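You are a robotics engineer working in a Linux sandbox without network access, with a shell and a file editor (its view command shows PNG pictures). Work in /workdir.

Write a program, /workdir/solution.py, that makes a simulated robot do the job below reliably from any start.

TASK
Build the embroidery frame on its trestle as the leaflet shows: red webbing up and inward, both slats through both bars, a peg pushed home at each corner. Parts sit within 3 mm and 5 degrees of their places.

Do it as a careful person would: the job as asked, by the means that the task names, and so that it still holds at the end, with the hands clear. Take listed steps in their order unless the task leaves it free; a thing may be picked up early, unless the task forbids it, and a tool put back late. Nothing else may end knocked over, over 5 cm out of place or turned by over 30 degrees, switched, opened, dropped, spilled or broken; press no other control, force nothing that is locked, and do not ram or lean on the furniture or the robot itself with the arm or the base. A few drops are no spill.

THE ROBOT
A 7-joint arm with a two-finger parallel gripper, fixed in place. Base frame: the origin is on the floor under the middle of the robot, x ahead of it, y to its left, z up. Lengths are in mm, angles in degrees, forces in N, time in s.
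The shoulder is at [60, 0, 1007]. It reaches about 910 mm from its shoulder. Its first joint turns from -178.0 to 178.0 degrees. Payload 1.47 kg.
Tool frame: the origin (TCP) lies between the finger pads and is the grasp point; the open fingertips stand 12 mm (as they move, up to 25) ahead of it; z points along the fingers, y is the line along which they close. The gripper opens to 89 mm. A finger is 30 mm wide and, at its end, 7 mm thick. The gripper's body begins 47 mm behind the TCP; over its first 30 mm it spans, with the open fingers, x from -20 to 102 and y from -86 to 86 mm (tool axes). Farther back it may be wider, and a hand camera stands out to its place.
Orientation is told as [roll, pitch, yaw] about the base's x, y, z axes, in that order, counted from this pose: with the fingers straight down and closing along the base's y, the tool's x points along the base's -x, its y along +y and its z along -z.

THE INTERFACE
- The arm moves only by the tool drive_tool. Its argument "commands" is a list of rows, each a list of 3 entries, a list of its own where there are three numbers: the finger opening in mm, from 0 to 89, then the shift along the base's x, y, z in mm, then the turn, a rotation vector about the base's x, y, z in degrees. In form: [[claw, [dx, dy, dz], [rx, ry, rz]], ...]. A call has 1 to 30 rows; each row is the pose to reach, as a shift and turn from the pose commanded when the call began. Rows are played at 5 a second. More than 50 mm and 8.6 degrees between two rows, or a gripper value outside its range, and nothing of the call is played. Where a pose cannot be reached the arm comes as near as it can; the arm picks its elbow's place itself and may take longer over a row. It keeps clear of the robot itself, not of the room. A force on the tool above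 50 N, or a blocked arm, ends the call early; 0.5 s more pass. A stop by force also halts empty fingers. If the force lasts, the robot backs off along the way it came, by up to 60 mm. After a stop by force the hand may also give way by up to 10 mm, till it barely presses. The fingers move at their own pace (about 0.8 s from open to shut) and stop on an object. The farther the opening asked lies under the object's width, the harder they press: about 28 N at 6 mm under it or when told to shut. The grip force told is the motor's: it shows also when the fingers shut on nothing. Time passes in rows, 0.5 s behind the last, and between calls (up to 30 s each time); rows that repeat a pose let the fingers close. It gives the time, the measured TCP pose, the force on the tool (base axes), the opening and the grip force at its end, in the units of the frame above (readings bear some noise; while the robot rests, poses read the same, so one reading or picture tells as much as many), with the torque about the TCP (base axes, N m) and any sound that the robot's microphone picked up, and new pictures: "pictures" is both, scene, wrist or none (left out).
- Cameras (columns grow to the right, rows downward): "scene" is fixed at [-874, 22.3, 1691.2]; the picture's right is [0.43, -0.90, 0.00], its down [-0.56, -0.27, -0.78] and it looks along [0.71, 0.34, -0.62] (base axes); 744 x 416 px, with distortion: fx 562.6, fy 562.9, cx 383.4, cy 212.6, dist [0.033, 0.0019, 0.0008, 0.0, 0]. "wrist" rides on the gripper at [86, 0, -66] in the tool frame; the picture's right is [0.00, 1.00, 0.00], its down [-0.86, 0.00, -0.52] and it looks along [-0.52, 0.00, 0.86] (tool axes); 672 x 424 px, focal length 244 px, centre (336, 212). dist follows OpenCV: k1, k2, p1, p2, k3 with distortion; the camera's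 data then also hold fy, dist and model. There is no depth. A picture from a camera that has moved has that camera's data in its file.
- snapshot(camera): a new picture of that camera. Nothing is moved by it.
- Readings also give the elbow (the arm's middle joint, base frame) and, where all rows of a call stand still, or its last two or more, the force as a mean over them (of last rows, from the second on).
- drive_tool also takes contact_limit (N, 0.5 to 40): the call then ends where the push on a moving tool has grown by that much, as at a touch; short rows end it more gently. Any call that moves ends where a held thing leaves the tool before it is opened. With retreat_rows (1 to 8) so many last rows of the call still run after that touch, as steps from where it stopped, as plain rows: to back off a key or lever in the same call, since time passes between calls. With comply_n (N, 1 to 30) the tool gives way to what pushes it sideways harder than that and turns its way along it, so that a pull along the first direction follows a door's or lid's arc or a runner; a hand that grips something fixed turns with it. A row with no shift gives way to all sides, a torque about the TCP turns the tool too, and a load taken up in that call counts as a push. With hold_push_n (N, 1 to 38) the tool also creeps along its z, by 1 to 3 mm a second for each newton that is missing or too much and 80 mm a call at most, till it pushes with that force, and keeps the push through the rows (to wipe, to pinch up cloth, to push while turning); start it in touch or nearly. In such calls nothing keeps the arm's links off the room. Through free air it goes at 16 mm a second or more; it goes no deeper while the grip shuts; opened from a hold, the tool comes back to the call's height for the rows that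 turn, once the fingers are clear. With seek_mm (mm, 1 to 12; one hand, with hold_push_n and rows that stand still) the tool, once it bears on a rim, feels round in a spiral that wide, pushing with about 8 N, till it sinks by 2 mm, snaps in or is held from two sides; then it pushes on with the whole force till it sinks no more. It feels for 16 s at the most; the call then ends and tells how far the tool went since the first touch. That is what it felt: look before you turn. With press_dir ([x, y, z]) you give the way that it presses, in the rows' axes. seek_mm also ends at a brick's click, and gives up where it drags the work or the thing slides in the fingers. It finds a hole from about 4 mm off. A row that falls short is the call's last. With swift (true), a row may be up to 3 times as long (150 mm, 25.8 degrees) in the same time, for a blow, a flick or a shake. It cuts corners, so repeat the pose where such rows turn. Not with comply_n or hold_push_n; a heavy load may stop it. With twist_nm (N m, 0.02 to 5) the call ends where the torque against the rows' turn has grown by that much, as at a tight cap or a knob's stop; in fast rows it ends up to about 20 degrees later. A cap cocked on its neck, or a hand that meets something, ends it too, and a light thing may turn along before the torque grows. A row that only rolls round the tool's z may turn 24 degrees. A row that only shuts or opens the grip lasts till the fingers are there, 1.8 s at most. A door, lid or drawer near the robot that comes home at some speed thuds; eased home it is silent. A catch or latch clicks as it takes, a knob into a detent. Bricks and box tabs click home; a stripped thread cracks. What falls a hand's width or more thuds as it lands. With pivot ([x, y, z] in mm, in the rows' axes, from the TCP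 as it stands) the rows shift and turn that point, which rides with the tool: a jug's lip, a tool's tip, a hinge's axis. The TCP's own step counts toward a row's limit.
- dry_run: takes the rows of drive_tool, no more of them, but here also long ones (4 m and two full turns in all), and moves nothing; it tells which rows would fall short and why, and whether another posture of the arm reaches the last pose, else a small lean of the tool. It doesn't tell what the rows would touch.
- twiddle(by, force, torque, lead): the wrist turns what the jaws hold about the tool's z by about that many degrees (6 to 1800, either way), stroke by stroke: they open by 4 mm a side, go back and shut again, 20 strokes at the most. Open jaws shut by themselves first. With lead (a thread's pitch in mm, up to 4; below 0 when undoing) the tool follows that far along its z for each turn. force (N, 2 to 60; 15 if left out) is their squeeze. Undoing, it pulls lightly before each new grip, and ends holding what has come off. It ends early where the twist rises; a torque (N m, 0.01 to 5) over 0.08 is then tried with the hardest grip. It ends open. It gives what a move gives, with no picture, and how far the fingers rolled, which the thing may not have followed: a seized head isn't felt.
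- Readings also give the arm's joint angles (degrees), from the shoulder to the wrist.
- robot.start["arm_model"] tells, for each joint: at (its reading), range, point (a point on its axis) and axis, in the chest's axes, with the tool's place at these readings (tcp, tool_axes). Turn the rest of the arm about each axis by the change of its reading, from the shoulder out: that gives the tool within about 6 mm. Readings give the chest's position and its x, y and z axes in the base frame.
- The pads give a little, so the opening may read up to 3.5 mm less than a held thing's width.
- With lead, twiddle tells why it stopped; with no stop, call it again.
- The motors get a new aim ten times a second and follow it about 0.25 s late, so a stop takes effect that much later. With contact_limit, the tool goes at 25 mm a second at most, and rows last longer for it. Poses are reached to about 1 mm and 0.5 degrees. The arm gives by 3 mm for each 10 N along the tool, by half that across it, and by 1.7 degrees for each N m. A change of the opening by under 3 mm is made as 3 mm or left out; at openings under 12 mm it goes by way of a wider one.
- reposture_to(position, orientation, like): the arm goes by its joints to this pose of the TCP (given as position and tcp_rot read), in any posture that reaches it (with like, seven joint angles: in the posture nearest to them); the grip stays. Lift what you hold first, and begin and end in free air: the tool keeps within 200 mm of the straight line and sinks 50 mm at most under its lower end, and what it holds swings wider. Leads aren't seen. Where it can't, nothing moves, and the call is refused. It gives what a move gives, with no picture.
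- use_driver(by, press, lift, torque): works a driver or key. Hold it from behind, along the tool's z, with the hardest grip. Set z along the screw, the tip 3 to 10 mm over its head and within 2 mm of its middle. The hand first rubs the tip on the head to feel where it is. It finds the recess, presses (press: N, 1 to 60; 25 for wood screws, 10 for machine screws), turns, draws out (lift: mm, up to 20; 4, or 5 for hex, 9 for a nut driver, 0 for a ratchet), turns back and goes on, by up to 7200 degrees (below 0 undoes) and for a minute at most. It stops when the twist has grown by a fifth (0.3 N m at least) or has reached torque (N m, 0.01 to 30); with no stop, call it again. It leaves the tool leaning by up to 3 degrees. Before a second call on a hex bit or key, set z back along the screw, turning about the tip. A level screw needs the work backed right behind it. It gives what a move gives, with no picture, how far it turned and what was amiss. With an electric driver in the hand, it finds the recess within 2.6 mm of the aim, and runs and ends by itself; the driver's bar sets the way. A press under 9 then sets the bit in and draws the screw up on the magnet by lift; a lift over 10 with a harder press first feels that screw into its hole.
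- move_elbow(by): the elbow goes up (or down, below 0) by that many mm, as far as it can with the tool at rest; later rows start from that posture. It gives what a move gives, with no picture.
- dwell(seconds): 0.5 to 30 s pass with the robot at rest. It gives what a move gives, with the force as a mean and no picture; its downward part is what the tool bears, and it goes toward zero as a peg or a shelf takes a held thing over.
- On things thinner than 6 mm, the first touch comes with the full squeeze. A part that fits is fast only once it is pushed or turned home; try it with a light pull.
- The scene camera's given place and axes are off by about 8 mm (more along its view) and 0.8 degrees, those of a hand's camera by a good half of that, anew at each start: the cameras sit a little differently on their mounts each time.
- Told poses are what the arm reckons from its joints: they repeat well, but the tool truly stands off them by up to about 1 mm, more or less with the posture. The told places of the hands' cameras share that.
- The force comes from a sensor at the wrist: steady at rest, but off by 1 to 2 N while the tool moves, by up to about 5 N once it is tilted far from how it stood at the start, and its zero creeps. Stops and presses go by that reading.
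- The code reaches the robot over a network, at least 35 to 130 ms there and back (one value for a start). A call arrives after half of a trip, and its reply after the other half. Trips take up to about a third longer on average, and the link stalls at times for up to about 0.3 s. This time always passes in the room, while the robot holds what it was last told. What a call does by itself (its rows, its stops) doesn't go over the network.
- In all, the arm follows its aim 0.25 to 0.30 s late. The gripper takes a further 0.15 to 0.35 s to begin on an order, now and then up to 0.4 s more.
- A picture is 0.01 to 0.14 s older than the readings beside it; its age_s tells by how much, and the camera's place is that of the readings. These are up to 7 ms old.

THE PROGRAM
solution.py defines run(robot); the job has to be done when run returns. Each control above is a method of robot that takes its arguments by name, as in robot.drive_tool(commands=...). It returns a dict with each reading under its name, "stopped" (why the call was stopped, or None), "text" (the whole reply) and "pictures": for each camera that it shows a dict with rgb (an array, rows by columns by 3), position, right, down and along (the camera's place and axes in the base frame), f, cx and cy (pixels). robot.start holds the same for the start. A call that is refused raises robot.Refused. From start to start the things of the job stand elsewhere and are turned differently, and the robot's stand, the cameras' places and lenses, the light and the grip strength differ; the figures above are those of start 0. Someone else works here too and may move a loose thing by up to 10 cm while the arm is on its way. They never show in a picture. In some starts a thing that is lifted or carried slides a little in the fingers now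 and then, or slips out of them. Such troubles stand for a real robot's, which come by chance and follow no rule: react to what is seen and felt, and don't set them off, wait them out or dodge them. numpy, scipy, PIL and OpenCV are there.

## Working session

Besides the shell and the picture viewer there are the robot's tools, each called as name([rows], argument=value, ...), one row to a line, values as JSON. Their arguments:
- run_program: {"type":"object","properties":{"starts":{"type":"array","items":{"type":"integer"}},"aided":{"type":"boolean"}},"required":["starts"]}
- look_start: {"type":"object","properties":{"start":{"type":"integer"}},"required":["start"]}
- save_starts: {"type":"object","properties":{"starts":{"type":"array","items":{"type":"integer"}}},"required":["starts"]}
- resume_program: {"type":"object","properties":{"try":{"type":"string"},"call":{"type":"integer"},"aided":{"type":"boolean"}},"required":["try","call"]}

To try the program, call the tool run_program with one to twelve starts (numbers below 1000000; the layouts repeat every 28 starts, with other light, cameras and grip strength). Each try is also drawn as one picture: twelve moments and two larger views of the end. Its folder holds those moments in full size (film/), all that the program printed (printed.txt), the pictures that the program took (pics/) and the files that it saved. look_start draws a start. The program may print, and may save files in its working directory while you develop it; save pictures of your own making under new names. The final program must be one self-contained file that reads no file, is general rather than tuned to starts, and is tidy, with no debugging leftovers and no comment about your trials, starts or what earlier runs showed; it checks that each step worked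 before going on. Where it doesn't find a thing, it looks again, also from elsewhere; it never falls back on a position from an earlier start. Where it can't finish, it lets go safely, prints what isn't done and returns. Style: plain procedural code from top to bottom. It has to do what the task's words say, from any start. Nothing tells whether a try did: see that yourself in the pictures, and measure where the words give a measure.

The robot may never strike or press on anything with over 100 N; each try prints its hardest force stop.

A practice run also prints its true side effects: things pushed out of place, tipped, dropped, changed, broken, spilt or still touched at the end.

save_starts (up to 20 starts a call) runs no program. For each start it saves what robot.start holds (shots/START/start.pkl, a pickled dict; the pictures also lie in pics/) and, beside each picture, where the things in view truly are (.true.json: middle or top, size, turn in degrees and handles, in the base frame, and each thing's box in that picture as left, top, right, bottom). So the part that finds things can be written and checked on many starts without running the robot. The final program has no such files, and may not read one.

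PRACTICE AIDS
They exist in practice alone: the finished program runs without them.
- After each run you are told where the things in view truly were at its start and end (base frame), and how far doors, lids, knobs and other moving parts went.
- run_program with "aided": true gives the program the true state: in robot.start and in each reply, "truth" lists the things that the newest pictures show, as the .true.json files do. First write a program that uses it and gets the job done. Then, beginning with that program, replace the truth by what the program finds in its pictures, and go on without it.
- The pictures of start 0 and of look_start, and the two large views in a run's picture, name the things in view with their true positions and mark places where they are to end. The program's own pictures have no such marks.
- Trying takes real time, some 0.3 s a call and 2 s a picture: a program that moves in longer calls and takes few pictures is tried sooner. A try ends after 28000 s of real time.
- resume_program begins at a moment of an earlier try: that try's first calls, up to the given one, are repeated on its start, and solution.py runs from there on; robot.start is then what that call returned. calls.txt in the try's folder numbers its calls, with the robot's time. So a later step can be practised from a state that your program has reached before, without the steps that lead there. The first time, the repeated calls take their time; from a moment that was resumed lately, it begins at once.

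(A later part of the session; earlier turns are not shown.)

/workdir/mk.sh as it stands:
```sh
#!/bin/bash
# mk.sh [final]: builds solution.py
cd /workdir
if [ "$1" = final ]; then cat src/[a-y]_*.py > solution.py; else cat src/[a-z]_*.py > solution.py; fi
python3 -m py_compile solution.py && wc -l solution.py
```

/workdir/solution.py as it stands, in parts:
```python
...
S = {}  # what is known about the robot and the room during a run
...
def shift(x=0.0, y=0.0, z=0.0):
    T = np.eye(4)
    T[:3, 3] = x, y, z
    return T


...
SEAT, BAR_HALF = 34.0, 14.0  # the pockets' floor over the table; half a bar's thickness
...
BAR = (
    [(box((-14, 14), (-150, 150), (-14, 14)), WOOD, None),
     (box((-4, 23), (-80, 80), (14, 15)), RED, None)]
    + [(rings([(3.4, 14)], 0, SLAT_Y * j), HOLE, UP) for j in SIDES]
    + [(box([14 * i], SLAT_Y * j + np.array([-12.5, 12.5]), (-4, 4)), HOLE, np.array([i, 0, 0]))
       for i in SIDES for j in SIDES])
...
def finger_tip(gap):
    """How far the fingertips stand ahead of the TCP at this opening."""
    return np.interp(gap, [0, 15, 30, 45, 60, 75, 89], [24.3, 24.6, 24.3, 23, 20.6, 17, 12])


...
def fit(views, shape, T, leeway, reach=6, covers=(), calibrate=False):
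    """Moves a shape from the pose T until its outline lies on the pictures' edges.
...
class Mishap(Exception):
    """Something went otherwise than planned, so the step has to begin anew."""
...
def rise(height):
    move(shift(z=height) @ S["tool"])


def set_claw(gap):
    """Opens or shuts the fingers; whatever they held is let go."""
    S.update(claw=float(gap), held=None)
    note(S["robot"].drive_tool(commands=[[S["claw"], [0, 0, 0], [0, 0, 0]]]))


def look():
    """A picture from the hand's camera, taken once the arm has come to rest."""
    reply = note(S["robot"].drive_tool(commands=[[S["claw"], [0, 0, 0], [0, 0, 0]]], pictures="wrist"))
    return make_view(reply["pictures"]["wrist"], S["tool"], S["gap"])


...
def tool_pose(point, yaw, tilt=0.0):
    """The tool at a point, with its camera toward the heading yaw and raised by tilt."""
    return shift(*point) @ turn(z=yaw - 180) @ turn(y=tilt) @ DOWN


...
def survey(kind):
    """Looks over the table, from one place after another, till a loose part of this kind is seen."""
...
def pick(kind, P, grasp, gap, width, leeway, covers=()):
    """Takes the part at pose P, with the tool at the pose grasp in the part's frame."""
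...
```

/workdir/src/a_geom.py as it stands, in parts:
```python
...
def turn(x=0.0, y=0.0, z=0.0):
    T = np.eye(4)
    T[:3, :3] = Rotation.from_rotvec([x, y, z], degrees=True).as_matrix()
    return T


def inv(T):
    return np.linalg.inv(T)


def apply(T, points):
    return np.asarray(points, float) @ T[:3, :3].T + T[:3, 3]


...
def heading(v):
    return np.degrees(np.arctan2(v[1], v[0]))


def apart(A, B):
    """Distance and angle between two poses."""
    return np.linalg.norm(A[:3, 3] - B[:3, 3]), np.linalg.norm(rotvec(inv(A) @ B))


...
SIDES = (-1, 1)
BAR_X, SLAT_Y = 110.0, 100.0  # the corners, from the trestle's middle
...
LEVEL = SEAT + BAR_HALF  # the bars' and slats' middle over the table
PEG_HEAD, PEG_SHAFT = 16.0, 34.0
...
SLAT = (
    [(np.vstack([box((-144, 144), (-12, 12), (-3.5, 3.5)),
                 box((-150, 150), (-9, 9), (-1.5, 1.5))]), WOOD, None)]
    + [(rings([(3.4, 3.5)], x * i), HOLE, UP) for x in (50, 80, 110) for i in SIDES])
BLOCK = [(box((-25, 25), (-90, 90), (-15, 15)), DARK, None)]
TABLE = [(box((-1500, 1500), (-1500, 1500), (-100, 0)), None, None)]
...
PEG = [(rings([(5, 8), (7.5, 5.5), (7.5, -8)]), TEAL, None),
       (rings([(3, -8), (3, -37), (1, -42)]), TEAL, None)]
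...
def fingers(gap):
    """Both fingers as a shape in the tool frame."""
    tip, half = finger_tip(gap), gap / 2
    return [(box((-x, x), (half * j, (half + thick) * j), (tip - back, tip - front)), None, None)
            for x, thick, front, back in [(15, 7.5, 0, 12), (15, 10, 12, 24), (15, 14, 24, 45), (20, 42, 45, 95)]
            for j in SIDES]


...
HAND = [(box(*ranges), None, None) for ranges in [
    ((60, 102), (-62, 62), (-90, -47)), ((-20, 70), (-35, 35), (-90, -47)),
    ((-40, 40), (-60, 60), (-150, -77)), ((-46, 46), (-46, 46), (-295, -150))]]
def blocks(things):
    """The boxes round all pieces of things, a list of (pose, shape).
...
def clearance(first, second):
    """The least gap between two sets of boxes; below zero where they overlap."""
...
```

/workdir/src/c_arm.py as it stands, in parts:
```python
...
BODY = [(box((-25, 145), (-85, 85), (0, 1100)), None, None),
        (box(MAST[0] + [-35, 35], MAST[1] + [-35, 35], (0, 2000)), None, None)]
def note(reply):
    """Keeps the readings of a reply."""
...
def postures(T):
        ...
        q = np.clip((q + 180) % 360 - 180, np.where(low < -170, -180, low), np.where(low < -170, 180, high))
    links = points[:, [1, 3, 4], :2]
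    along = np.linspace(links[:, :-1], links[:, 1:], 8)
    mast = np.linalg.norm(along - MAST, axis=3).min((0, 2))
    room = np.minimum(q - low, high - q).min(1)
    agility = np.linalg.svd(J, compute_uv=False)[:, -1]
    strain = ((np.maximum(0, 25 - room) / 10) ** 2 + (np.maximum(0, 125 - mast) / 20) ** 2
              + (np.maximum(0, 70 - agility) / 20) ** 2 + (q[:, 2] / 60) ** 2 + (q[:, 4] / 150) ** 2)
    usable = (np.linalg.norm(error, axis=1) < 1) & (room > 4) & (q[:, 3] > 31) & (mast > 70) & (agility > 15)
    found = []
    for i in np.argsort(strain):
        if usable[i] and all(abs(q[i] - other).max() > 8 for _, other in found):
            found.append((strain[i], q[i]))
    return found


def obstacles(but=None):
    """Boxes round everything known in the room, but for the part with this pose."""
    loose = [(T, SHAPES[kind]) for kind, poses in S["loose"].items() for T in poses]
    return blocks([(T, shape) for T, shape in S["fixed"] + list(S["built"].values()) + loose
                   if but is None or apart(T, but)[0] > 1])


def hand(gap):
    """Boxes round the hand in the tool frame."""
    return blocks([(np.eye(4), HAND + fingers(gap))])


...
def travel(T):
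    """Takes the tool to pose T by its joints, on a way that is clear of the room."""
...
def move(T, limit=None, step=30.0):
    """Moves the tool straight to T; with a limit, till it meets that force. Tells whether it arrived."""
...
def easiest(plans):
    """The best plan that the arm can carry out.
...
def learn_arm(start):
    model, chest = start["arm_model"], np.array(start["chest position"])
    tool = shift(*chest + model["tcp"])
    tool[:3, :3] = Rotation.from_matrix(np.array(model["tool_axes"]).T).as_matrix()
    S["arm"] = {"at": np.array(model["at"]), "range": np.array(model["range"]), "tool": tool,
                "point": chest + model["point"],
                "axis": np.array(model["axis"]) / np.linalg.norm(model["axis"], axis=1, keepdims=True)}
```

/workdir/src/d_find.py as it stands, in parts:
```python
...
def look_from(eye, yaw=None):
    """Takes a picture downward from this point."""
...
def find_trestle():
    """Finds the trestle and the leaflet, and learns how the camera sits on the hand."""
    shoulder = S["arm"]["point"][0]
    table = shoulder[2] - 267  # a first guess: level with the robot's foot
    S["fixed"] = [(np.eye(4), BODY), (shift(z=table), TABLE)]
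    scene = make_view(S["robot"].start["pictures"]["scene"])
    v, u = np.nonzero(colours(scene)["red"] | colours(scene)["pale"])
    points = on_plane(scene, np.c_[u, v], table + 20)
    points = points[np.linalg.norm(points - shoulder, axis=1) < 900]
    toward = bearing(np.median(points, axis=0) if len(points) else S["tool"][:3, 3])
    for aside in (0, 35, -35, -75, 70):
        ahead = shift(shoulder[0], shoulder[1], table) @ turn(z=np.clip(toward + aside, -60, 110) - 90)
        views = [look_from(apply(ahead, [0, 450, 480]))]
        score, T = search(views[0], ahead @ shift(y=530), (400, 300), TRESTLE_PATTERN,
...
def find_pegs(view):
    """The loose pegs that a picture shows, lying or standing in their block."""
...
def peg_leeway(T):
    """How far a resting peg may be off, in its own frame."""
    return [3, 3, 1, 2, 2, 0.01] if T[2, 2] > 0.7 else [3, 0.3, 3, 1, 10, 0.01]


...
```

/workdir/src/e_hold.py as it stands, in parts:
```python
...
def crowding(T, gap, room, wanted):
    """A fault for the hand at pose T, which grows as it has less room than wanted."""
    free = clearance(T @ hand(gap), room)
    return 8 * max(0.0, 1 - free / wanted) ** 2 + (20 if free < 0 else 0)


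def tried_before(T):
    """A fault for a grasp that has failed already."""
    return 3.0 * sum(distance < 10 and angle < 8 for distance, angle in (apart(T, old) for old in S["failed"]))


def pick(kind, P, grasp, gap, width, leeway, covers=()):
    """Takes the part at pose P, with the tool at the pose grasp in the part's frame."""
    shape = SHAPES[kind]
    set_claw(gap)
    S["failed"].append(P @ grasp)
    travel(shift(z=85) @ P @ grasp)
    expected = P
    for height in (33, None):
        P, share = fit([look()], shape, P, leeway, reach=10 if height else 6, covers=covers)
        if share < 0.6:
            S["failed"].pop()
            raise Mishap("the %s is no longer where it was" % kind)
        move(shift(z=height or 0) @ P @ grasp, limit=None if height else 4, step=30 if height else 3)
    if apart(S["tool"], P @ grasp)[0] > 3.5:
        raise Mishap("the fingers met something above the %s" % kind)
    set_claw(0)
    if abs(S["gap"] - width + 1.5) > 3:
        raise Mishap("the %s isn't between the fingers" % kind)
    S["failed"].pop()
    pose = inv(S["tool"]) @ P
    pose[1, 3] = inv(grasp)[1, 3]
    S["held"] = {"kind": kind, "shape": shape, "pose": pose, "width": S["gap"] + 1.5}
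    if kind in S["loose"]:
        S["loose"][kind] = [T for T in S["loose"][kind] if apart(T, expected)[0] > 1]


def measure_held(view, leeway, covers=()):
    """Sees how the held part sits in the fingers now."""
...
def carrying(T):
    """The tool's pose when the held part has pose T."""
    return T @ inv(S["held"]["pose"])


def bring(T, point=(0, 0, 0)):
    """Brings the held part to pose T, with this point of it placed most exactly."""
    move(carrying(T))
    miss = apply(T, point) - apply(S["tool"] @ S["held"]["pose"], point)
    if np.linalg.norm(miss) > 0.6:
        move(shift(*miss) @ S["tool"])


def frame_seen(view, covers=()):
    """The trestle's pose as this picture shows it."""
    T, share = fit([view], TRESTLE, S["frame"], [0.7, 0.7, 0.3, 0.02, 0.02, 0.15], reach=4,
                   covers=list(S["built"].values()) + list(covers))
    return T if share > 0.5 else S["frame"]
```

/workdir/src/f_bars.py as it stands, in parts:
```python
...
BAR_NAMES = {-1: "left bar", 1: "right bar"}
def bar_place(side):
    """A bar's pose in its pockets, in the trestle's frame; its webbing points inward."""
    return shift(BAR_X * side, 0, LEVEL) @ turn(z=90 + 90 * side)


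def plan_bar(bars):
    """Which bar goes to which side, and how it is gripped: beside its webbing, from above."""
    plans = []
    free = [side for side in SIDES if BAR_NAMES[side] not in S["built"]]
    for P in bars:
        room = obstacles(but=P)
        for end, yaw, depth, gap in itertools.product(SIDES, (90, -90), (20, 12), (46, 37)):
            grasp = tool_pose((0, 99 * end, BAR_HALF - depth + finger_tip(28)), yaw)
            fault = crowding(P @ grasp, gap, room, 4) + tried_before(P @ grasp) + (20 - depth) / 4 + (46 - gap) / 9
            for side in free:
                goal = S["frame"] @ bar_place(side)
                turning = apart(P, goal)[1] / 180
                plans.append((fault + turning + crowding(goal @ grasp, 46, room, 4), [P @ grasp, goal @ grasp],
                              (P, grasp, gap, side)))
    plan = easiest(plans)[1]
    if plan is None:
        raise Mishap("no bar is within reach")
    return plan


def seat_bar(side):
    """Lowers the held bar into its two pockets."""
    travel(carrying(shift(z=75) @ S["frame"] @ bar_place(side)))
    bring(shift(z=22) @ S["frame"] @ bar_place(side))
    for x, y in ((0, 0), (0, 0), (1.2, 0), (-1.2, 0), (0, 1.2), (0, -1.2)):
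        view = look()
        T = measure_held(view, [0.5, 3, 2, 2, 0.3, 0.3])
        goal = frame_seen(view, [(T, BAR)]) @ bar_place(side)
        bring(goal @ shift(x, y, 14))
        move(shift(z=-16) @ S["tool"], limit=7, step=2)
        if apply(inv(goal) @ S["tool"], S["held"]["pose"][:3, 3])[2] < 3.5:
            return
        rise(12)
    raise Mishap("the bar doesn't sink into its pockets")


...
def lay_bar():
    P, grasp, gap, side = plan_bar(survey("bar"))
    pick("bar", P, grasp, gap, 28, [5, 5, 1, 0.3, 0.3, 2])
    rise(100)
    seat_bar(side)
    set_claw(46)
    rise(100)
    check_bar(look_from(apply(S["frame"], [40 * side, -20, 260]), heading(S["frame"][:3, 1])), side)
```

```bash
cd /workdir; cat runs/008_start0/log.txt | cut -c1-200 | grep -v '^ *File\|^    [a-z~_]' | sed -n '32,70p'; python3 tmp/show.py 008_start0 1 9 10 11 12 13 14
```

```text
   35   easiest 0.18 of 64
   37   claw 46 45.6 F [0.3 0.2 0. ]
   39   reposture [283.36  -6.4  116.56] [ 67  27   0 100   0  54 -21] like off 0.0
   40 look 8 tool [282.96  -6.4  116.86   0.01  -0.01 -91.36] gap 45.6
   40   fit bar [8] share 1.00 [285.08  93.17  14.02   0.01   0.07  -1.4 ] moved [-0.6   0.53  0.24  0.08  0.03  0.02]
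   42   move True limit None [282.97  -5.9   65.56] miss [-0.11 -0.08  0.04] [ 0.29 -0.1   0.21] F [ 0.5 -0.1  0.1] [ 67  31   1 102   0  47 -21]
   42 look 9 tool [283.07  -5.8   65.76   0.01  -0.01 -91.36] gap 45.6
   42   fit bar [9] share 1.00 [285.23  92.95  14.01   0.18   0.11  -1.41] moved [ 0.15 -0.21 -0.01  0.17  0.05 -0.01]
   45   move True limit 4 [282.48  -5.71  31.66] miss [-0.18 -0.12  0.06] [-0.35  0.37 -0.39] F [0.3 0.7 0. ] [ 66  35   1 103  -1  43 -21]
   47   claw 0 28.1 F [0.2 0.3 0.4]
   49   move True limit None [282.66  -7.2  131.76] miss [-0.29  0.41 -0.  ] [ 0.2 -1.5 -0.1] F [ 0.8  0.1 -1.6] [ 65  25   2  99  -1  56 -21]
   50   reposture [ 71.83 -40.43 213.51] [ 72   7  18 111  -3  63   3] like off 0.0
   52   reposture [-109.81  -98.5   141.28] [ 83   7  29 124  -5  50  25] like off 4.0
   54   move True limit None [-109.4   -98.6    88.08] miss [-0.23  0.02  0.09] [ 0.55  0.05 -0.07] F [-0.1  0.  -1.7] [ 79  14  32 127 -11  42  29]
   55   move True limit None [-110.2   -98.7    88.78] miss [0.1 0.  0. ] [-0.41 -0.13  0.24] F [ 0.1  0.4 -1.8] [ 79  14  32 127 -11  42  30]
   56 look 10 tool [-110.1   -98.7    88.78   -0.15   -0.32  -89.85] gap 28.1
   56   fit bar [10] share 0.94 [-110.65   -0.24   63.58   -3.38   -0.03    0.03] moved [-0.34 -0.12 -6.84 -3.25 -0.04 -0.06]
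   56   fit trestle [10] share 0.95 [-0.04  0.08  0.17  0.   -0.   -0.02] moved [-0.04  0.08  0.17  0.   -0.   -0.02]
   57   move True limit None [-110.19  -99.5    81.98] miss [-0.08 -0.02 -0.04] [-0.62  0.15  0.46] F [ 0.   0.6 -1.4] [ 80  13  32 130 -14  37  32]
   58   move True limit None [-108.99  -99.6    81.38] miss [0.1  0.1  0.01] [ 0.66  0.03 -0.28] F [ 0.1  0.2 -1.1] [ 80  13  32 130 -14  36  32]
   60   REPLY stopped in row 9: the force on the tool changed by as much as was asked; the commanded pose now lies on the row's line, as far along as the tool got | clock: 60.3 position: [-109.9, 437.
   60   move False limit 7 [-109.39  -99.9    67.48] miss [0.1 0.  0. ] [-0.4 -0.3  2.1] F [0.3 0.1 0. ] [ 80  15  31 131 -16  34  33]
   62   claw 46 45.6 F [0.2 0.  0.3]
   63   move True limit None [-109.11 -100.69  167.28] miss [-0. -0. -0.] [ 0.3 -0.8 -0.2] F [ 0.1  0.1 -0.2] [ 77   2  35 126  -3  49  24]
   63   easiest 1.53 of 15
   64   reposture [-40.56 -78.42 167.79] [ 95  -6   8 142  -9  26  21] like off 1.0
   65 look 11 tool [-40.56 -78.42 167.79  15.85  15.69 -88.96] gap 45.6
   65   fit trestle [11] share 0.96 [-0.06 -0.11  0.13 -0.   -0.    0.03] moved [-0.06 -0.11  0.13 -0.   -0.    0.03]
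   65   fit bar [11] share 0.98 [-110.04    0.36   48.22   -0.05   -0.03   -0.06] moved [ 0.02  0.54  0.09 -0.05 -0.03 -0.09]
   67   claw 89 88.8 F [-0.1  0.1 -0.1]
   67   easiest 0.00 of 15
   69   reposture [  29.32 -129.54  377.81] [ 93 -37   2 137  -2  49   6] like off 2.0
   70 look 12 tool [  29.22 -129.64  377.71   24.34   24.08  -87.52] gap 88.8
   70   find_parts ('block',) [[379, 0, 15, 0, 0, 0]]
   70   find_pegs () [[376, 125, 8, 74, -61, -61], [420, -107, 8, 34, -107, -107], [324, -45, 8, 86, -32, -32], [348, -98, 8, 90, 5, 5]]
   70   find_parts ('bar',) [[182, -6, 14, 0, 0, 4]]
   70   easiest 1.25 of 16
   72   claw 46 46.0 F [0.  0.1 0. ]
   76   reposture [ 187.81 -104.44  116.64] [101   6 -28 130   4  45 157] like off 4.0
```

View /workdir/tmp/a.png

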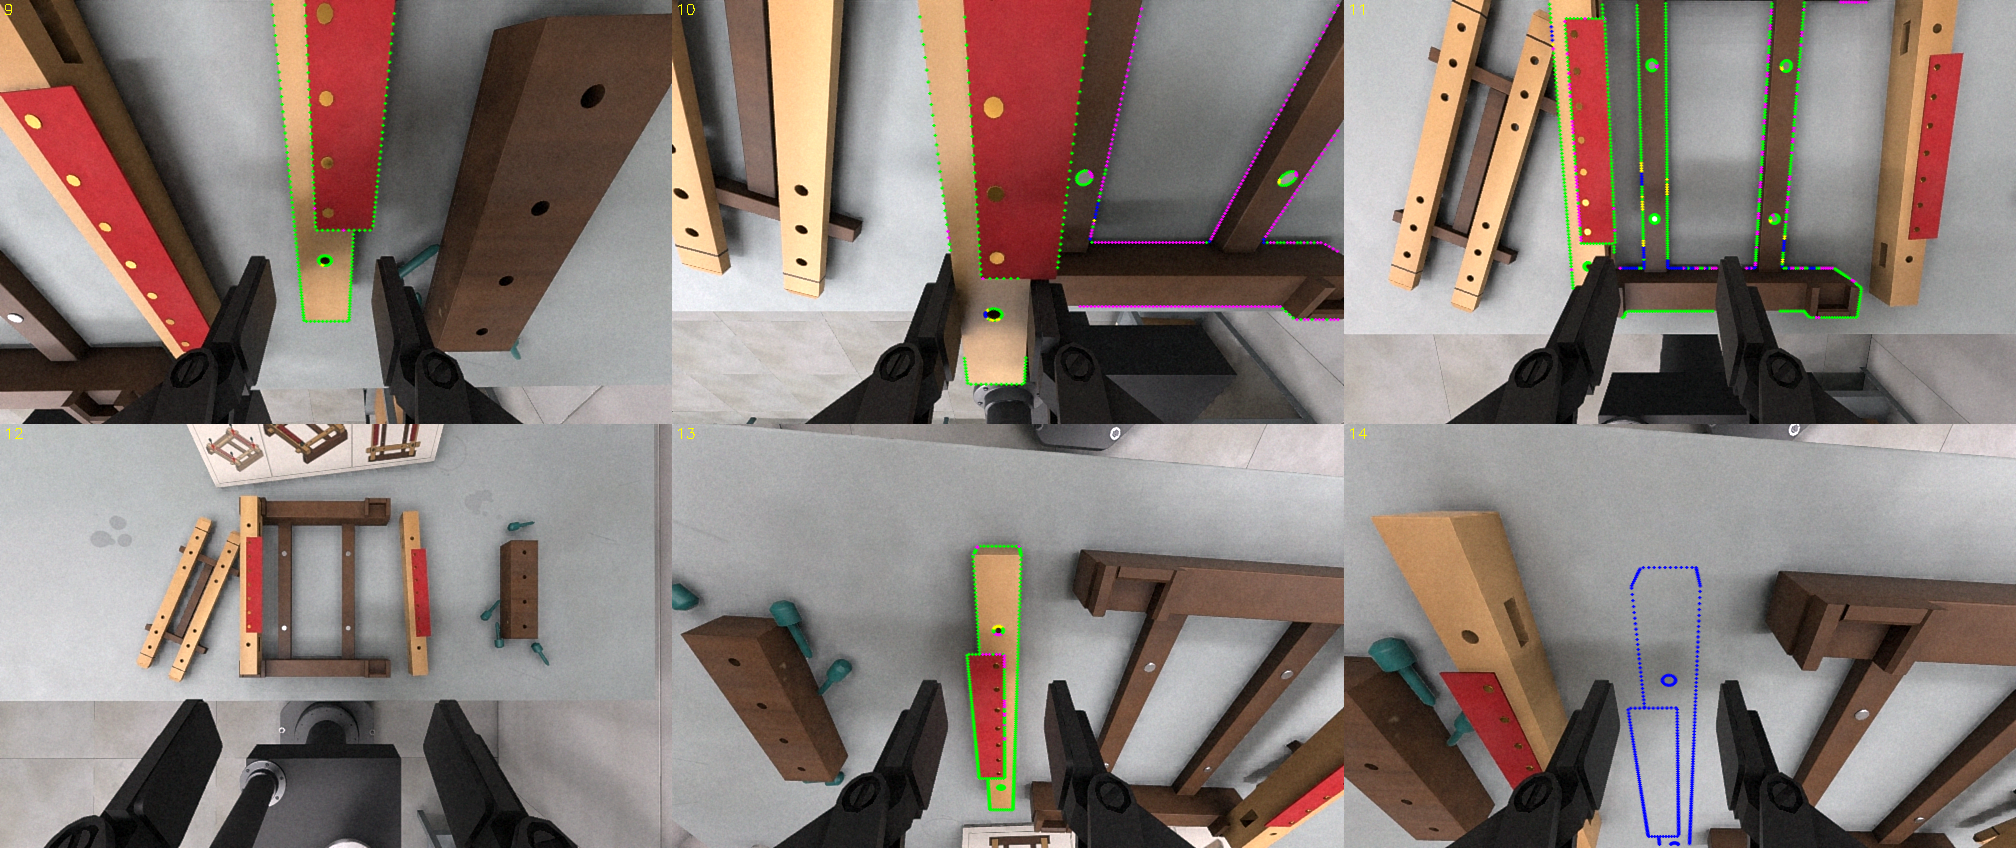

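```bash
cd /workdir; cat src/[a-z]_*.py > solution.py; cat >> solution.py <<'E'

def lay_bar():
    P = min(survey("bar"), key=lambda T: T[0,3])
    grasp = tool_pose((0, 0, BAR_HALF - 20 + finger_tip(28)), 90 if P[1,1] > 0 else -90)
    try: pick("bar", P, grasp, 60, 28, [5, 5, 1, 0.3, 0.3, 2])
    except Mishap as e: print(e)
    print("gap", S["gap"])
    look(); rise(40); look()
    S["robot"].dwell(seconds=10); v = look()
    fit([v], BAR, shift(z=40) @ P, [3,3,3,3,3,3], reach=16)
    rise(-39); set_claw(60); rise(50)
    raise Mishap("end")
E
```

```text
(no output)
```

run_program(starts=[1], aided=true)

```text
start 1: the program ran to its end; ended at 62 s after 33 calls; force stops 0; side effects: none; picture: runs/009_start1/film.png
truly, at the start (base frame, mm): frame bar middle [283.0, 521.0, 755.0], turned -2.0 degrees; frame slat middle [-234.0, 493.0, 755.0], turned 75.0 degrees; frame bar middle [381.0, 534.0, 755.0], turned -171.0 degrees; frame slat middle [-172.0, 477.0, 755.0], turned 75.0 degrees; corner peg middle [542.0, 399.0, 747.0], turned 143.0 degrees; corner peg middle [596.0, 419.0, 747.0], turned -11.0 degrees; corner peg middle [580.0, 470.0, 747.0], turned -86.0 degrees; corner peg middle [382.0, 752.0, 747.0], turned 32.0 degrees; corner peg block middle [480.0, 486.0, 755.0], turned 0.0 degrees
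truly, at the end (base frame, mm): frame bar middle [278.0, 521.0, 755.0], turned -3.0 degrees; frame slat middle [-234.0, 493.0, 755.0], turned 75.0 degrees; frame bar middle [381.0, 534.0, 755.0], turned -171.0 degrees; frame slat middle [-172.0, 477.0, 755.0], turned 75.0 degrees; corner peg middle [542.0, 399.0, 747.0], turned 143.0 degrees; corner peg middle [596.0, 419.0, 747.0], turned -11.0 degrees; corner peg middle [580.0, 470.0, 747.0], turned -86.0 degrees; corner peg middle [382.0, 752.0, 747.0], turned 32.0 degrees; corner peg block middle [480.0, 486.0, 755.0], turned 0.0 degrees; leaflet middle [-16.0, 771.0, 873.0], turned 2.0 degrees
the bar isn't between the fingers
gap 36.9
Traceback (most recent call last):
  File "solution.py", line 917, in run
    try: _run(robot)
         ~~~~^^^^^^^
  File "solution.py", line 860, in run
    lay_bar()
    ~~~~~~~^^
  File "solution.py", line 932, in lay_bar
    raise Mishap("end")
<run_path>.Mishap: end

calls 33 looks 12 cpu 4 ["44 the bar isn't between the fingers", '62 end']
```

```bash
cd /workdir; cat runs/009_start1/log.txt | cut -c1-200 | grep -v '^ *File\|^    [a-z~_]' | tail -18; python3 tmp/show.py 009_start1 1 -10 -11 12
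```

```text
   40 look 9 tool [178.39  35.4   65.77   0.08   0.03 -92.14] gap 60.1
   40   fit bar [9] share 1.00 [178.37  35.55  14.68   0.12   0.07  -2.23] moved [ 0.04 -0.23  0.43  0.03  0.03  0.02]
   42   move True limit 4 [178.51  35.58  33.07] miss [-0.05 -0.1  -0.31] [0.12 0.07 0.05] F [0.4 0.3 0.5] [ 65  33   2 105  -2  42 -19]
   44   claw 0 36.9 F [-0.2 -0.1  0.6]
   44 MISHAP the bar isn't between the fingers
   45 look 10 tool [178.81  35.28  33.27   0.01   0.11 -92.64] gap 36.9
   46   move True limit None [177.99  34.7   72.17] miss [-0.1 -0.1 -0. ] [-0.8 -0.6 -1.1] F [ 0.1  0.1 -1.3] [ 65  29   3 105  -2  46 -19]
   47 look 11 tool [178.29  35.1   72.97   0.08   0.03 -92.64] gap 36.9
   58 look 12 tool [178.19  35.    72.87   0.08   0.03 -92.64] gap 36.9
   58   fit bar [12] share 0.95 [172.68  35.26  53.56   0.06   1.69  -2.67] moved [-6.18 -0.52 -0.53  0.04  1.67 -0.42]
   59   move True limit None [178.21  35.08  34.07] miss [-0. -0.  0.] [-0.   0.1  0.2] F [ 0.1  0.2 -1.2] [ 65  33   3 106  -2  42 -18]
   61   claw 60 60.1 F [0.  0.  0.5]
   62   move True limit None [177.89  34.91  83.17] miss [-0. -0.  0.] [-0.3 -0.3 -0.6] F [-0.2  0.1  0.1] [ 64  28   4 104  -2  48 -19]
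   62 MISHAP end
   62 Traceback (most recent call last):
         ~~~~^^^^^^^
<run_path>.Mishap: end
```

View /workdir/tmp/a.png

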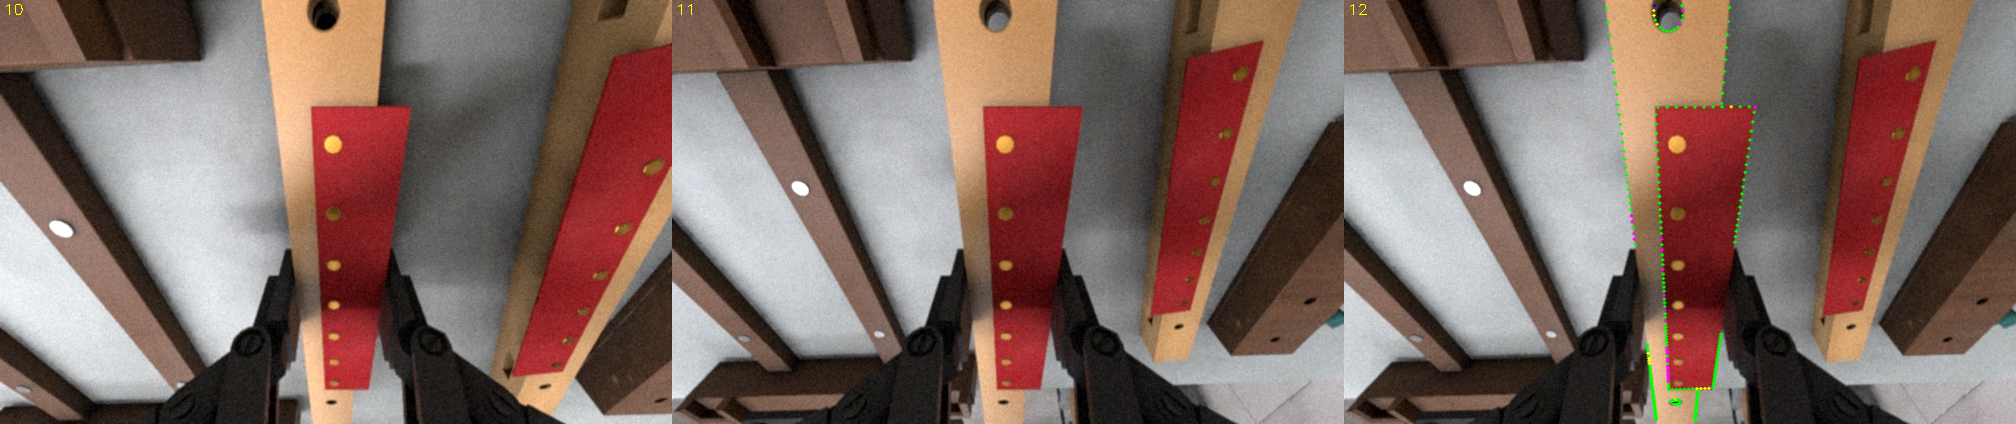

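```bash
cd /workdir
python3 - <<'E'
s=open('src/f_bars.py').read()
a=s.index('def plan_bar'); b=s.index('            for side in free:')
s=s[:a]+'''def plan_bar(bars):
    """Which bar goes to which side, and how it is gripped: from above, near its middle."""
    plans = []
    free = [side for side in SIDES if BAR_NAMES[side] not in S["built"]]
    for P in bars:
        room = obstacles(but=P)
        for along, yaw, tilt, gap in itertools.product((0, -25, 25, -50, 50), (90, -90), (0, -15, 15), (54, 45)):
            grasp = tool_pose((4.5, along, BAR_HALF), yaw, tilt) @ shift(z=11 + abs(tilt) / 5 - finger_tip(37))
            fault = (crowding(P @ grasp, gap, room, 3) + tried_before(P @ grasp)
                     + abs(along) / 25 + abs(tilt) / 15 + (54 - gap) / 12)
'''+s[b:]
s=s.replace("crowding(goal @ grasp, 46, room, 4)","crowding(goal @ grasp, 54, room, 4)").replace('gap, 28, [5, 5','gap, 37, [5, 5').replace("set_claw(46)","set_claw(54)")
s=s.replace("measure_held(view, [0.5, 3, 2, 2, 0.3, 0.3])","measure_held(view, [0.5, 3, 2, 2, 1.5, 0.4])")
open('src/f_bars.py','w').write(s)
s=open('src/c_arm.py').read()
s=s.replace('''    usable = (np.linalg.norm(error, axis=1) < 1) & (room > 4) & (q[:, 3] > 31) & (mast > 70) & (agility > 15)
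''','''    usable = ((np.linalg.norm(error, axis=1) < 1) & (room > 4) & (q[:, 3] > 31) & (mast > 70) & (agility > 15)
              & (points[:, 4, 2] > S["frame"][2, 3] + 135))
''')
open('src/c_arm.py','w').write(s)
s=open('src/d_find.py').read()
s=s.replace('''    S["fixed"] = [(np.eye(4), BODY), (shift(z=table), TABLE)]
''','''    S["frame"] = shift(z=table)
    S["fixed"] = [(np.eye(4), BODY), (S["frame"], TABLE)]
''')
open('src/d_find.py','w').write(s)
s=open('src/e_hold.py').read()
s=s.replace('''"pose": pose, "width": S["gap"] + 1.5}''','''"pose": pose, "width": S["gap"] + 1.5, "from": P}''')
s=s.replace('''    if abs(S["gap"] - width + 1.5) > 3:''','''    if not -3.5 < S["gap"] - width < 1.5:''')
open('src/e_hold.py','w').write(s)
E
cat > src/g_slats.py <<'E'


# ---------------------------------------------------------------- the slats

SLAT_NAMES = {-1: "near slat", 1: "far slat"}
SLAT_TIP = (150, 0, 0)


def slat_place(row, way):
    """A slat's pose in the finished frame; its x runs the way it is pushed, to the right if way is 1."""
    return shift(0, SLAT_Y * row, LEVEL) @ turn(z=90 - 90 * way)


def slat_grasp(along, tilt=0, depth=3.2):
    """The tool on a slat's edges, with the camera looking toward the leading tip."""
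    return tool_pose((along, 0, 0), 180, tilt) @ shift(z=depth - finger_tip(24))


def plan_slat(slats, row):
    """Which slat is taken, by which end it leads, from which side it goes in, and how it is gripped."""
    plans = []
    for P, end, way in itertools.product(slats, (0, 180), SIDES):
        room, goal = obstacles(but=P), S["frame"] @ slat_place(row, way)
        start, P = goal @ shift(x=-286), P @ turn(z=end)
        blocked = 20 * (clearance(blocks([(start, SLAT)]), room) < 4)
        for along in (-10, 10, 30):
            grasp = slat_grasp(along)
            fault = (blocked + crowding(P @ grasp, 34, room, 2) + crowding(start @ grasp, 24, room, 8)
                     + tried_before(P @ grasp) + (along + 10) / 15 + 2 * (way < 0))
            plans.append((fault, [P @ grasp, start @ grasp], (P, grasp, way)))
    plan = easiest(plans)[1]
    if plan is None:
        raise Mishap("no slat is within reach")
    return plan


def slat_position(goal):
    """How far along its line the held slat is from its place."""
    return (inv(goal) @ S["tool"] @ S["held"]["pose"])[0, 3]


def slide(goal, until, step=4.0):
    """Pushes the held slat along its line. Tells whether it went."""
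    return move(shift(*goal[:3, 0] * (until - slat_position(goal))) @ S["tool"], limit=6, step=step)


def enter_mortise(row, way, mouth):
    """Puts the held slat's tip into the mortise whose mouth lies this far along its line."""
    before, bars = mouth - 157, [S["built"][name] for name in BAR_NAMES.values()]
    for y, z in ((0, 0), (0, 0), (0, 1.8), (0, -1.8), (2.5, 0), (-2.5, 0), (0, 3.5), (0, -3.5)):
        view = look()
        T = measure_held(view, [3, 0.5, 1.5, 1, 1.5, 0.4], covers=bars[::way][:mouth > 0])
        goal = frame_seen(view, [(T, SLAT)]) @ slat_place(row, way)
        bring(goal @ shift(before, y, z), SLAT_TIP)
        if slide(goal, before + 20, step=1.5):
            return goal
        slide(goal, before - 2)
    raise Mishap("the slat doesn't find its mortise")


def see_slat(view, expected):
    """A slat's pose in the mortises; it may be anywhere near its expected place along its line."""
    bars = [S["built"][name] for name in BAR_NAMES.values()]
    return fit([view], SLAT, expected, [4, 1, 1, 0.5, 1, 0.7], reach=10, covers=bars)


def push_on(row, way, T):
    """Takes the threaded slat between the bars and pushes it on, as far as the fingers have room."""
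    goal, bars = S["frame"] @ slat_place(row, way), [S["built"][name] for name in BAR_NAMES.values()]
    at = (inv(goal) @ T)[0, 3]
    along = np.clip(at / 2, -67, 67) - at
    pick("slat", T, slat_grasp(along, depth=8), 34, 24, [2, 1, 1, 0.3, 1, 0.7], bars)
    S["held"]["from"] = None
    if at < -48:
        measure_held(look(), [2, 0.5, 1, 1, 1, 0.4], bars)
        if not move(carrying(goal @ shift(x=max(at, -63))), limit=8, step=4):
            raise Mishap("the slat sticks in the first bar")
        enter_mortise(row, way, BAR_X - BAR_HALF)
    if not slide(goal, min(0, 69 - along)):
        raise Mishap("the slat sticks in the bars")
    view = look()
    measure_held(view, [2, 0.5, 1, 1, 1, 0.4], bars)
    goal = frame_seen(view, [(S["tool"] @ S["held"]["pose"], SLAT)]) @ slat_place(row, way)
    if abs(slat_position(goal) - min(0, 69 - along)) > 0.6:
        slide(goal, min(0, 69 - along), step=1)
    return let_slat_go()


def let_slat_go():
    T = S["tool"] @ S["held"]["pose"]
    set_claw(34)
    rise(85)
    return T


def thread_slat(row):
    P, grasp, way = plan_slat(survey("slat"), row)
    goal = S["frame"] @ slat_place(row, way)
    pick("slat", P, grasp, 34, 24, [5, 5, 1, 0.3, 0.3, 2])
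    rise(90)
    travel(carrying(goal @ shift(-290, 0, 65)))
    measure_held(look(), [3, 0.5, 1.5, 1, 1.5, 0.4])
    bring(goal @ shift(x=-286))
    goal = enter_mortise(row, way, -BAR_X - BAR_HALF)
    S["held"]["from"] = None
    if not slide(goal, -143 - grasp[0, 3]):
        raise Mishap("the slat sticks in the first bar")
    T = let_slat_go()
    for _ in range(4):
        T = push_on(row, way, T)
        view = look()
        T, share = see_slat(view, T)
        off = (inv(frame_seen(view, [(T, SLAT)]) @ slat_place(row, way)) @ T)[:3, 3]
        if share > 0.6 and abs(off[0]) < 1.2 and abs(off).max() < 2.5:
            S["built"][SLAT_NAMES[row]] = (S["frame"] @ slat_place(row, 1), SLAT)
            return
    raise Mishap("the %s isn't in its place" % SLAT_NAMES[row])
E
cat > src/h_pegs.py <<'E'


# ---------------------------------------------------------------- the pegs

PEG_NAMES = {(-1, -1): "near left peg", (1, -1): "near right peg", (-1, 1): "far left peg", (1, 1): "far right peg"}
PEG_POINT = (0, 0, -42)


def peg_place(corner, out=0.0):
    """A peg's pose in the trestle's frame, when it stands out by so much from being home."""
    return shift(BAR_X * corner[0], SLAT_Y * corner[1], LEVEL + BAR_HALF + PEG_HEAD / 2 + out)


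def over_table(point, yaw, tilt, width, roll=0):
    """The tool with its fingertips on the table and this point between the pads."""
    T = tool_pose(point, yaw, tilt) @ turn(x=roll)
    T = T @ shift(x=np.sign(tilt) * (15 - min(15, 3.2 / max(1e-3, np.sin(np.radians(abs(tilt)))))))
    lowest = min(apply(T, corners)[:, 2].min() for corners, _, _ in fingers(width)[:2])
    return T @ shift(z=(S["frame"][2, 3] + 0.3 - lowest) / T[2, 2])


def peg_grasps(P):
    """Ways to grip a peg: (fault, tool pose, width, whether the peg can go straight to its hole)."""
    if P[2, 2] > 0.7:
        return [(abs(tilt) / 20, tool_pose(P[:3, 3], yaw, tilt) @ shift(z=6 - finger_tip(15)), 15, True)
                for yaw in range(0, 360, 30) for tilt in (0, 15, 28)]
    back = heading(P[:3, 2])
    grasps = [(abs(tilt + 20) / 10, over_table(P[:3, 3], back, tilt, 15), 15, True) for tilt in (-25, -18, -10)]
    for tilt, side in itertools.product((-20, 0, 12, 22, 30, 36), (0, 180)):
        fault = 4 + abs(tilt) / 30
        grasps += [(fault, over_table(P[:3, 3], back + side, tilt, 15), 15, False),
                   (fault + 1, over_table(apply(P, [0, 0, -17]), back + side + 90, tilt, 50), 50, False),
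                   (fault + 1.5, over_table(apply(P, [0, 0, -26]), back + side, tilt, 6), 6, False)]
    return grasps


def plan_peg(P):
    room, plans = obstacles(but=P)[1:], []
    room = room[room[:, 2, 3] > S["frame"][2, 3]]  # all but the table, which the fingertips may touch
    for fault, T, width, direct in peg_grasps(P):
        for spare in (12, 7):
            plans.append((fault + (12 - spare) / 6 + crowding(T, width + spare, room, 3) + tried_before(T),
                          [T], (inv(P) @ T, width + spare, width, direct)))
    return easiest(plans)


def inspect_peg(P):
    """The peg near pose P as seen from close above it."""
    view = look_from(P[:3, 3] + [0, 0, 190])
    S["loose"]["block"] = [T if share > 0.6 else old for old in S["loose"]["block"]
                           for T, share in [fit([view], BLOCK, old, [3, 3, 0.5, 0.1, 0.1, 2])]]
    seen = find_pegs(view)
    S["loose"]["peg"] = seen + [T for T in S["loose"]["peg"] if apart(T, P)[0] > 1
                                and all(apart(T, other)[0] > 14 for other in seen)]
    if not seen:
        raise Mishap("the peg is no longer where it was")
    return min(seen, key=lambda T: apart(T, P)[0])


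def move_peg_nearer():
    """Lays the held peg down on a free place where it can be gripped for its hole."""
    room, lying, plans = obstacles(), S["held"]["from"], []
    above = room[room[:, 2, 3] > S["frame"][2, 3]]
    for x, y, yaw in itertools.product((205, 245, 285), (-120, -70, -20, 30, 80), range(-90, 91, 45)):
        P = shift(*apply(S["frame"], [x, y, 7.5])) @ turn(z=yaw) @ shift(*-lying[:3, 3]) @ lying
        again = peg_grasps(P)[1][1]
        fault = abs(yaw) / 90 + crowding(carrying(P), S["gap"] + 12, above, 20) + crowding(again, 27, above, 20)
        plans.append((fault + 20 * (clearance(blocks([(P, PEG)]), above) < 20), [carrying(P), again], P))
    P = easiest(plans)[1]
    if P is None:
        raise Mishap("there is no room to lay the peg down")
    set_down(P)
    S["loose"]["peg"].append(P)
    return P


def plan_corner():
    """Which corner the held peg goes to, from which side, and how deep the fingers let it in."""
    room, own, plans = obstacles(), hand(S["gap"] + 10), []
    for corner, yaw in itertools.product(PEG_NAMES, range(0, 360, 20)):
        if PEG_NAMES[corner] not in S["built"]:
            for out in (8, 12, 16, 19, 22):
                T = carrying(S["frame"] @ peg_place(corner, out) @ turn(z=yaw))
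                if clearance(T @ own, room) > 1:
                    aloft = shift(z=65) @ T
                    fault = out / 8 + 5 * (clearance(T @ own[:len(HAND)], room) < 15) - corner[1]
                    plans.append((fault, [T, aloft], (corner, yaw, out)))
                    break
    plan = easiest(plans)[1]
    if plan is None:
        raise Mishap("the peg can't reach a corner in this grip")
    return plan


def hole_seen(view, corner, covers):
    """The trestle's pose as the bar at this corner shows it in the picture."""
    place = bar_place(corner[0])
    others = [thing for name, thing in S["built"].items() if name in PEG_NAMES.values()]
    T, share = fit([view], BAR, S["frame"] @ place, [1.5, 1.5, 0.4, 0.1, 0.1, 0.2], reach=6, covers=others + covers)
    return T @ inv(place) if share > 0.5 else S["frame"]


def insert_peg(corner, yaw, out):
    """Puts the held peg's point into the hole at a corner and lowers it as far as the fingers allow."""
    frame = S["frame"]
    travel(carrying(frame @ peg_place(corner, 85) @ turn(z=yaw)))
    measure_held(look(), [2, 2, 2, 6, 6, 0.01])
    bring(frame @ peg_place(corner, 44) @ turn(z=yaw), PEG_POINT)
    for x, y in ((0, 0), (0, 0), (1.5, 0), (-1.5, 0), (0, 1.5), (0, -1.5)):
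        view = look()
        T = measure_held(view, [1, 1, 1, 2, 2, 0.01])
        frame = hole_seen(view, corner, [(T, PEG)])
        bring(frame @ shift(x, y) @ peg_place(corner, 38) @ turn(z=yaw), PEG_POINT)
        move(shift(z=out - 38) @ S["tool"], limit=10, step=1.2)
        if apply(inv(frame @ peg_place(corner)) @ S["tool"], S["held"]["pose"][:3, 3])[2] < 26:
            break
        bring(frame @ peg_place(corner, 44) @ turn(z=yaw))
    else:
        raise Mishap("the peg doesn't find its hole")
    set_claw(27)
    move(shift(z=12) @ S["tool"] @ shift(z=-35))
    rise(60)


def see_peg(view, corner):
    """How far the peg at a corner stands out from being home, or None if there is none."""
    fits = [fit([view], PEG[:1], S["frame"] @ peg_place(corner, out), [1, 1, 3, 1, 1, 0.01], reach=4)
            for out in (0, 6, 12, 18, 24)]
    T, share = max(fits, key=lambda result: result[1])
    return (inv(S["frame"] @ peg_place(corner)) @ T)[2, 3] if share > 0.55 else None


def press_peg(corner):
    """Pushes the peg at a corner home with the shut fingers."""
    top = apply(S["frame"] @ peg_place(corner), [0, 0, PEG_HEAD / 2])
    room, plans = obstacles(), []
    for yaw, tilt in itertools.product(range(0, 360, 30), (0, 8, 16)):
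        T = tool_pose(top, yaw, tilt) @ shift(z=-finger_tip(0))
        plans.append((tilt / 4 + crowding(T, 0, room, 12), [T], T))
    T = easiest(plans)[1]
    if T is None:
        raise Mishap("the %s is out of reach" % PEG_NAMES[corner])
    set_claw(0)
    travel(shift(z=70) @ T)
    move(shift(z=45) @ T)
    for _ in range(3):
        out = see_peg(look(), corner)
        if out is None:
            rise(50)
            raise Mishap("the %s isn't in its hole" % PEG_NAMES[corner])
        move(shift(z=out + 5) @ T)
        move(shift(z=-14) @ T, limit=32, step=1.2)
        home = S["tool"][2, 3] - T[2, 3] < 1.5
        move(shift(z=45) @ T)
        if home:
            break
    out = see_peg(look(), corner)
    rise(50)
    if out is None or out > 2:
        raise Mishap("the %s doesn't go home" % PEG_NAMES[corner])
    S["built"][PEG_NAMES[corner]] = (S["frame"] @ peg_place(corner), PEG)


def fit_peg():
    pegs = survey("peg")
    P = min(pegs, key=lambda T: plan_peg(T)[0])
    for _ in range(2):
        P = inspect_peg(P)
        plan = plan_peg(P)[1]
        if plan is None:
            raise Mishap("a peg is out of reach")
        grasp, gap, width, direct = plan
        pick("peg", P, grasp, gap, width, peg_leeway(P))
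        rise(90)
        if direct:
            corner, yaw, out = plan_corner()
            insert_peg(corner, yaw, out)
            return press_peg(corner)
        P = move_peg_nearer()
E
cat >> src/e_hold.py <<'E'


def set_down(P):
    """Lays the held part down with pose P and takes the hand away."""
    travel(carrying(shift(z=70) @ P))
    move(carrying(shift(z=12) @ P))
    move(carrying(shift(z=-1) @ P), limit=3, step=1.5)
    set_claw(S["gap"] + 12)
    rise(85)
E
cat > src/y_run.py <<'E'


# ---------------------------------------------------------------- the job

def missing():
    return [name for names in (BAR_NAMES, SLAT_NAMES, PEG_NAMES) for name in names.values() if name not in S["built"]]


def let_go():
    """Puts back what the hand holds and lifts the hand clear."""
    if S["held"] and S["gap"] > S["held"]["width"] - 4.5 and S["held"]["from"] is not None:
        rise(40)
        set_down(S["held"]["from"])
    else:
        set_claw(min(89, S["gap"] + 10))
        rise(max(0, S["frame"][2, 3] + 150 - S["tool"][2, 3]))


def run(robot):
    S.clear()
    S.update(robot=robot, held=None, claw=89.0, mount=np.eye(4), built={}, failed=[],
             loose={"bar": [], "slat": [], "peg": [], "block": []})
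    learn_arm(robot.start)
    note(robot.start)
    S["lens"] = apply(inv(S["tool"]), robot.start["pictures"]["wrist"]["position"])
    find_trestle()
    mishaps = 0
    while missing() and mishaps < 4:
        name = missing()[0]
        try:
            if name in BAR_NAMES.values():
                lay_bar()
            elif name in SLAT_NAMES.values():
                thread_slat(-1 if name == SLAT_NAMES[-1] else 1)
            else:
                fit_peg()
        except Mishap:
            mishaps += 1
            let_go()
    if missing():
        print("Not done:", ", ".join(missing()))
E
./mk.sh
```

```text
1255 solution.py
```

run_program(starts=[1], aided=true)

```text
start 1: the program ran to its end; ended at 294 s after 179 calls; force stops 0; side effects: none; picture: runs/010_start1/film.png
truly, at the start (base frame, mm): frame bar middle [283.0, 521.0, 755.0], turned -2.0 degrees; frame slat middle [-234.0, 493.0, 755.0], turned 75.0 degrees; frame bar middle [381.0, 534.0, 755.0], turned -171.0 degrees; frame slat middle [-172.0, 477.0, 755.0], turned 75.0 degrees; corner peg middle [542.0, 399.0, 747.0], turned 143.0 degrees; corner peg middle [596.0, 419.0, 747.0], turned -11.0 degrees; corner peg middle [580.0, 470.0, 747.0], turned -86.0 degrees; corner peg middle [382.0, 752.0, 747.0], turned 32.0 degrees; corner peg block middle [480.0, 486.0, 755.0], turned 0.0 degrees
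truly, at the end (base frame, mm): frame bar middle [-5.0, 486.0, 789.0], turned 0.0 degrees; frame slat middle [101.0, 586.0, 787.0], turned 180.0 degrees; frame bar middle [206.0, 486.0, 789.0], turned 180.0 degrees; frame slat middle [101.0, 387.0, 787.0], turned 180.0 degrees; corner peg middle [542.0, 399.0, 747.0], turned 143.0 degrees; corner peg middle [596.0, 419.0, 747.0], turned -11.0 degrees; corner peg middle [580.0, 470.0, 747.0], turned -86.0 degrees; corner peg middle [382.0, 752.0, 747.0], turned 32.0 degrees; corner peg block middle [480.0, 486.0, 755.0], turned 0.0 degrees; cotton reel middle [670.0, 846.0, 768.0], turned 0.0 degrees; cotton reel middle [600.0, 896.0, 768.0], turned 0.0 degrees
Not done: near left peg, near right peg, far left peg, far right peg
calls 180 looks 52 cpu 14 ['236 the peg is no longer where it was', '254 the peg is no longer where it was', '272 the peg is no longer where it was', '292 the peg is no longer where it was']
```

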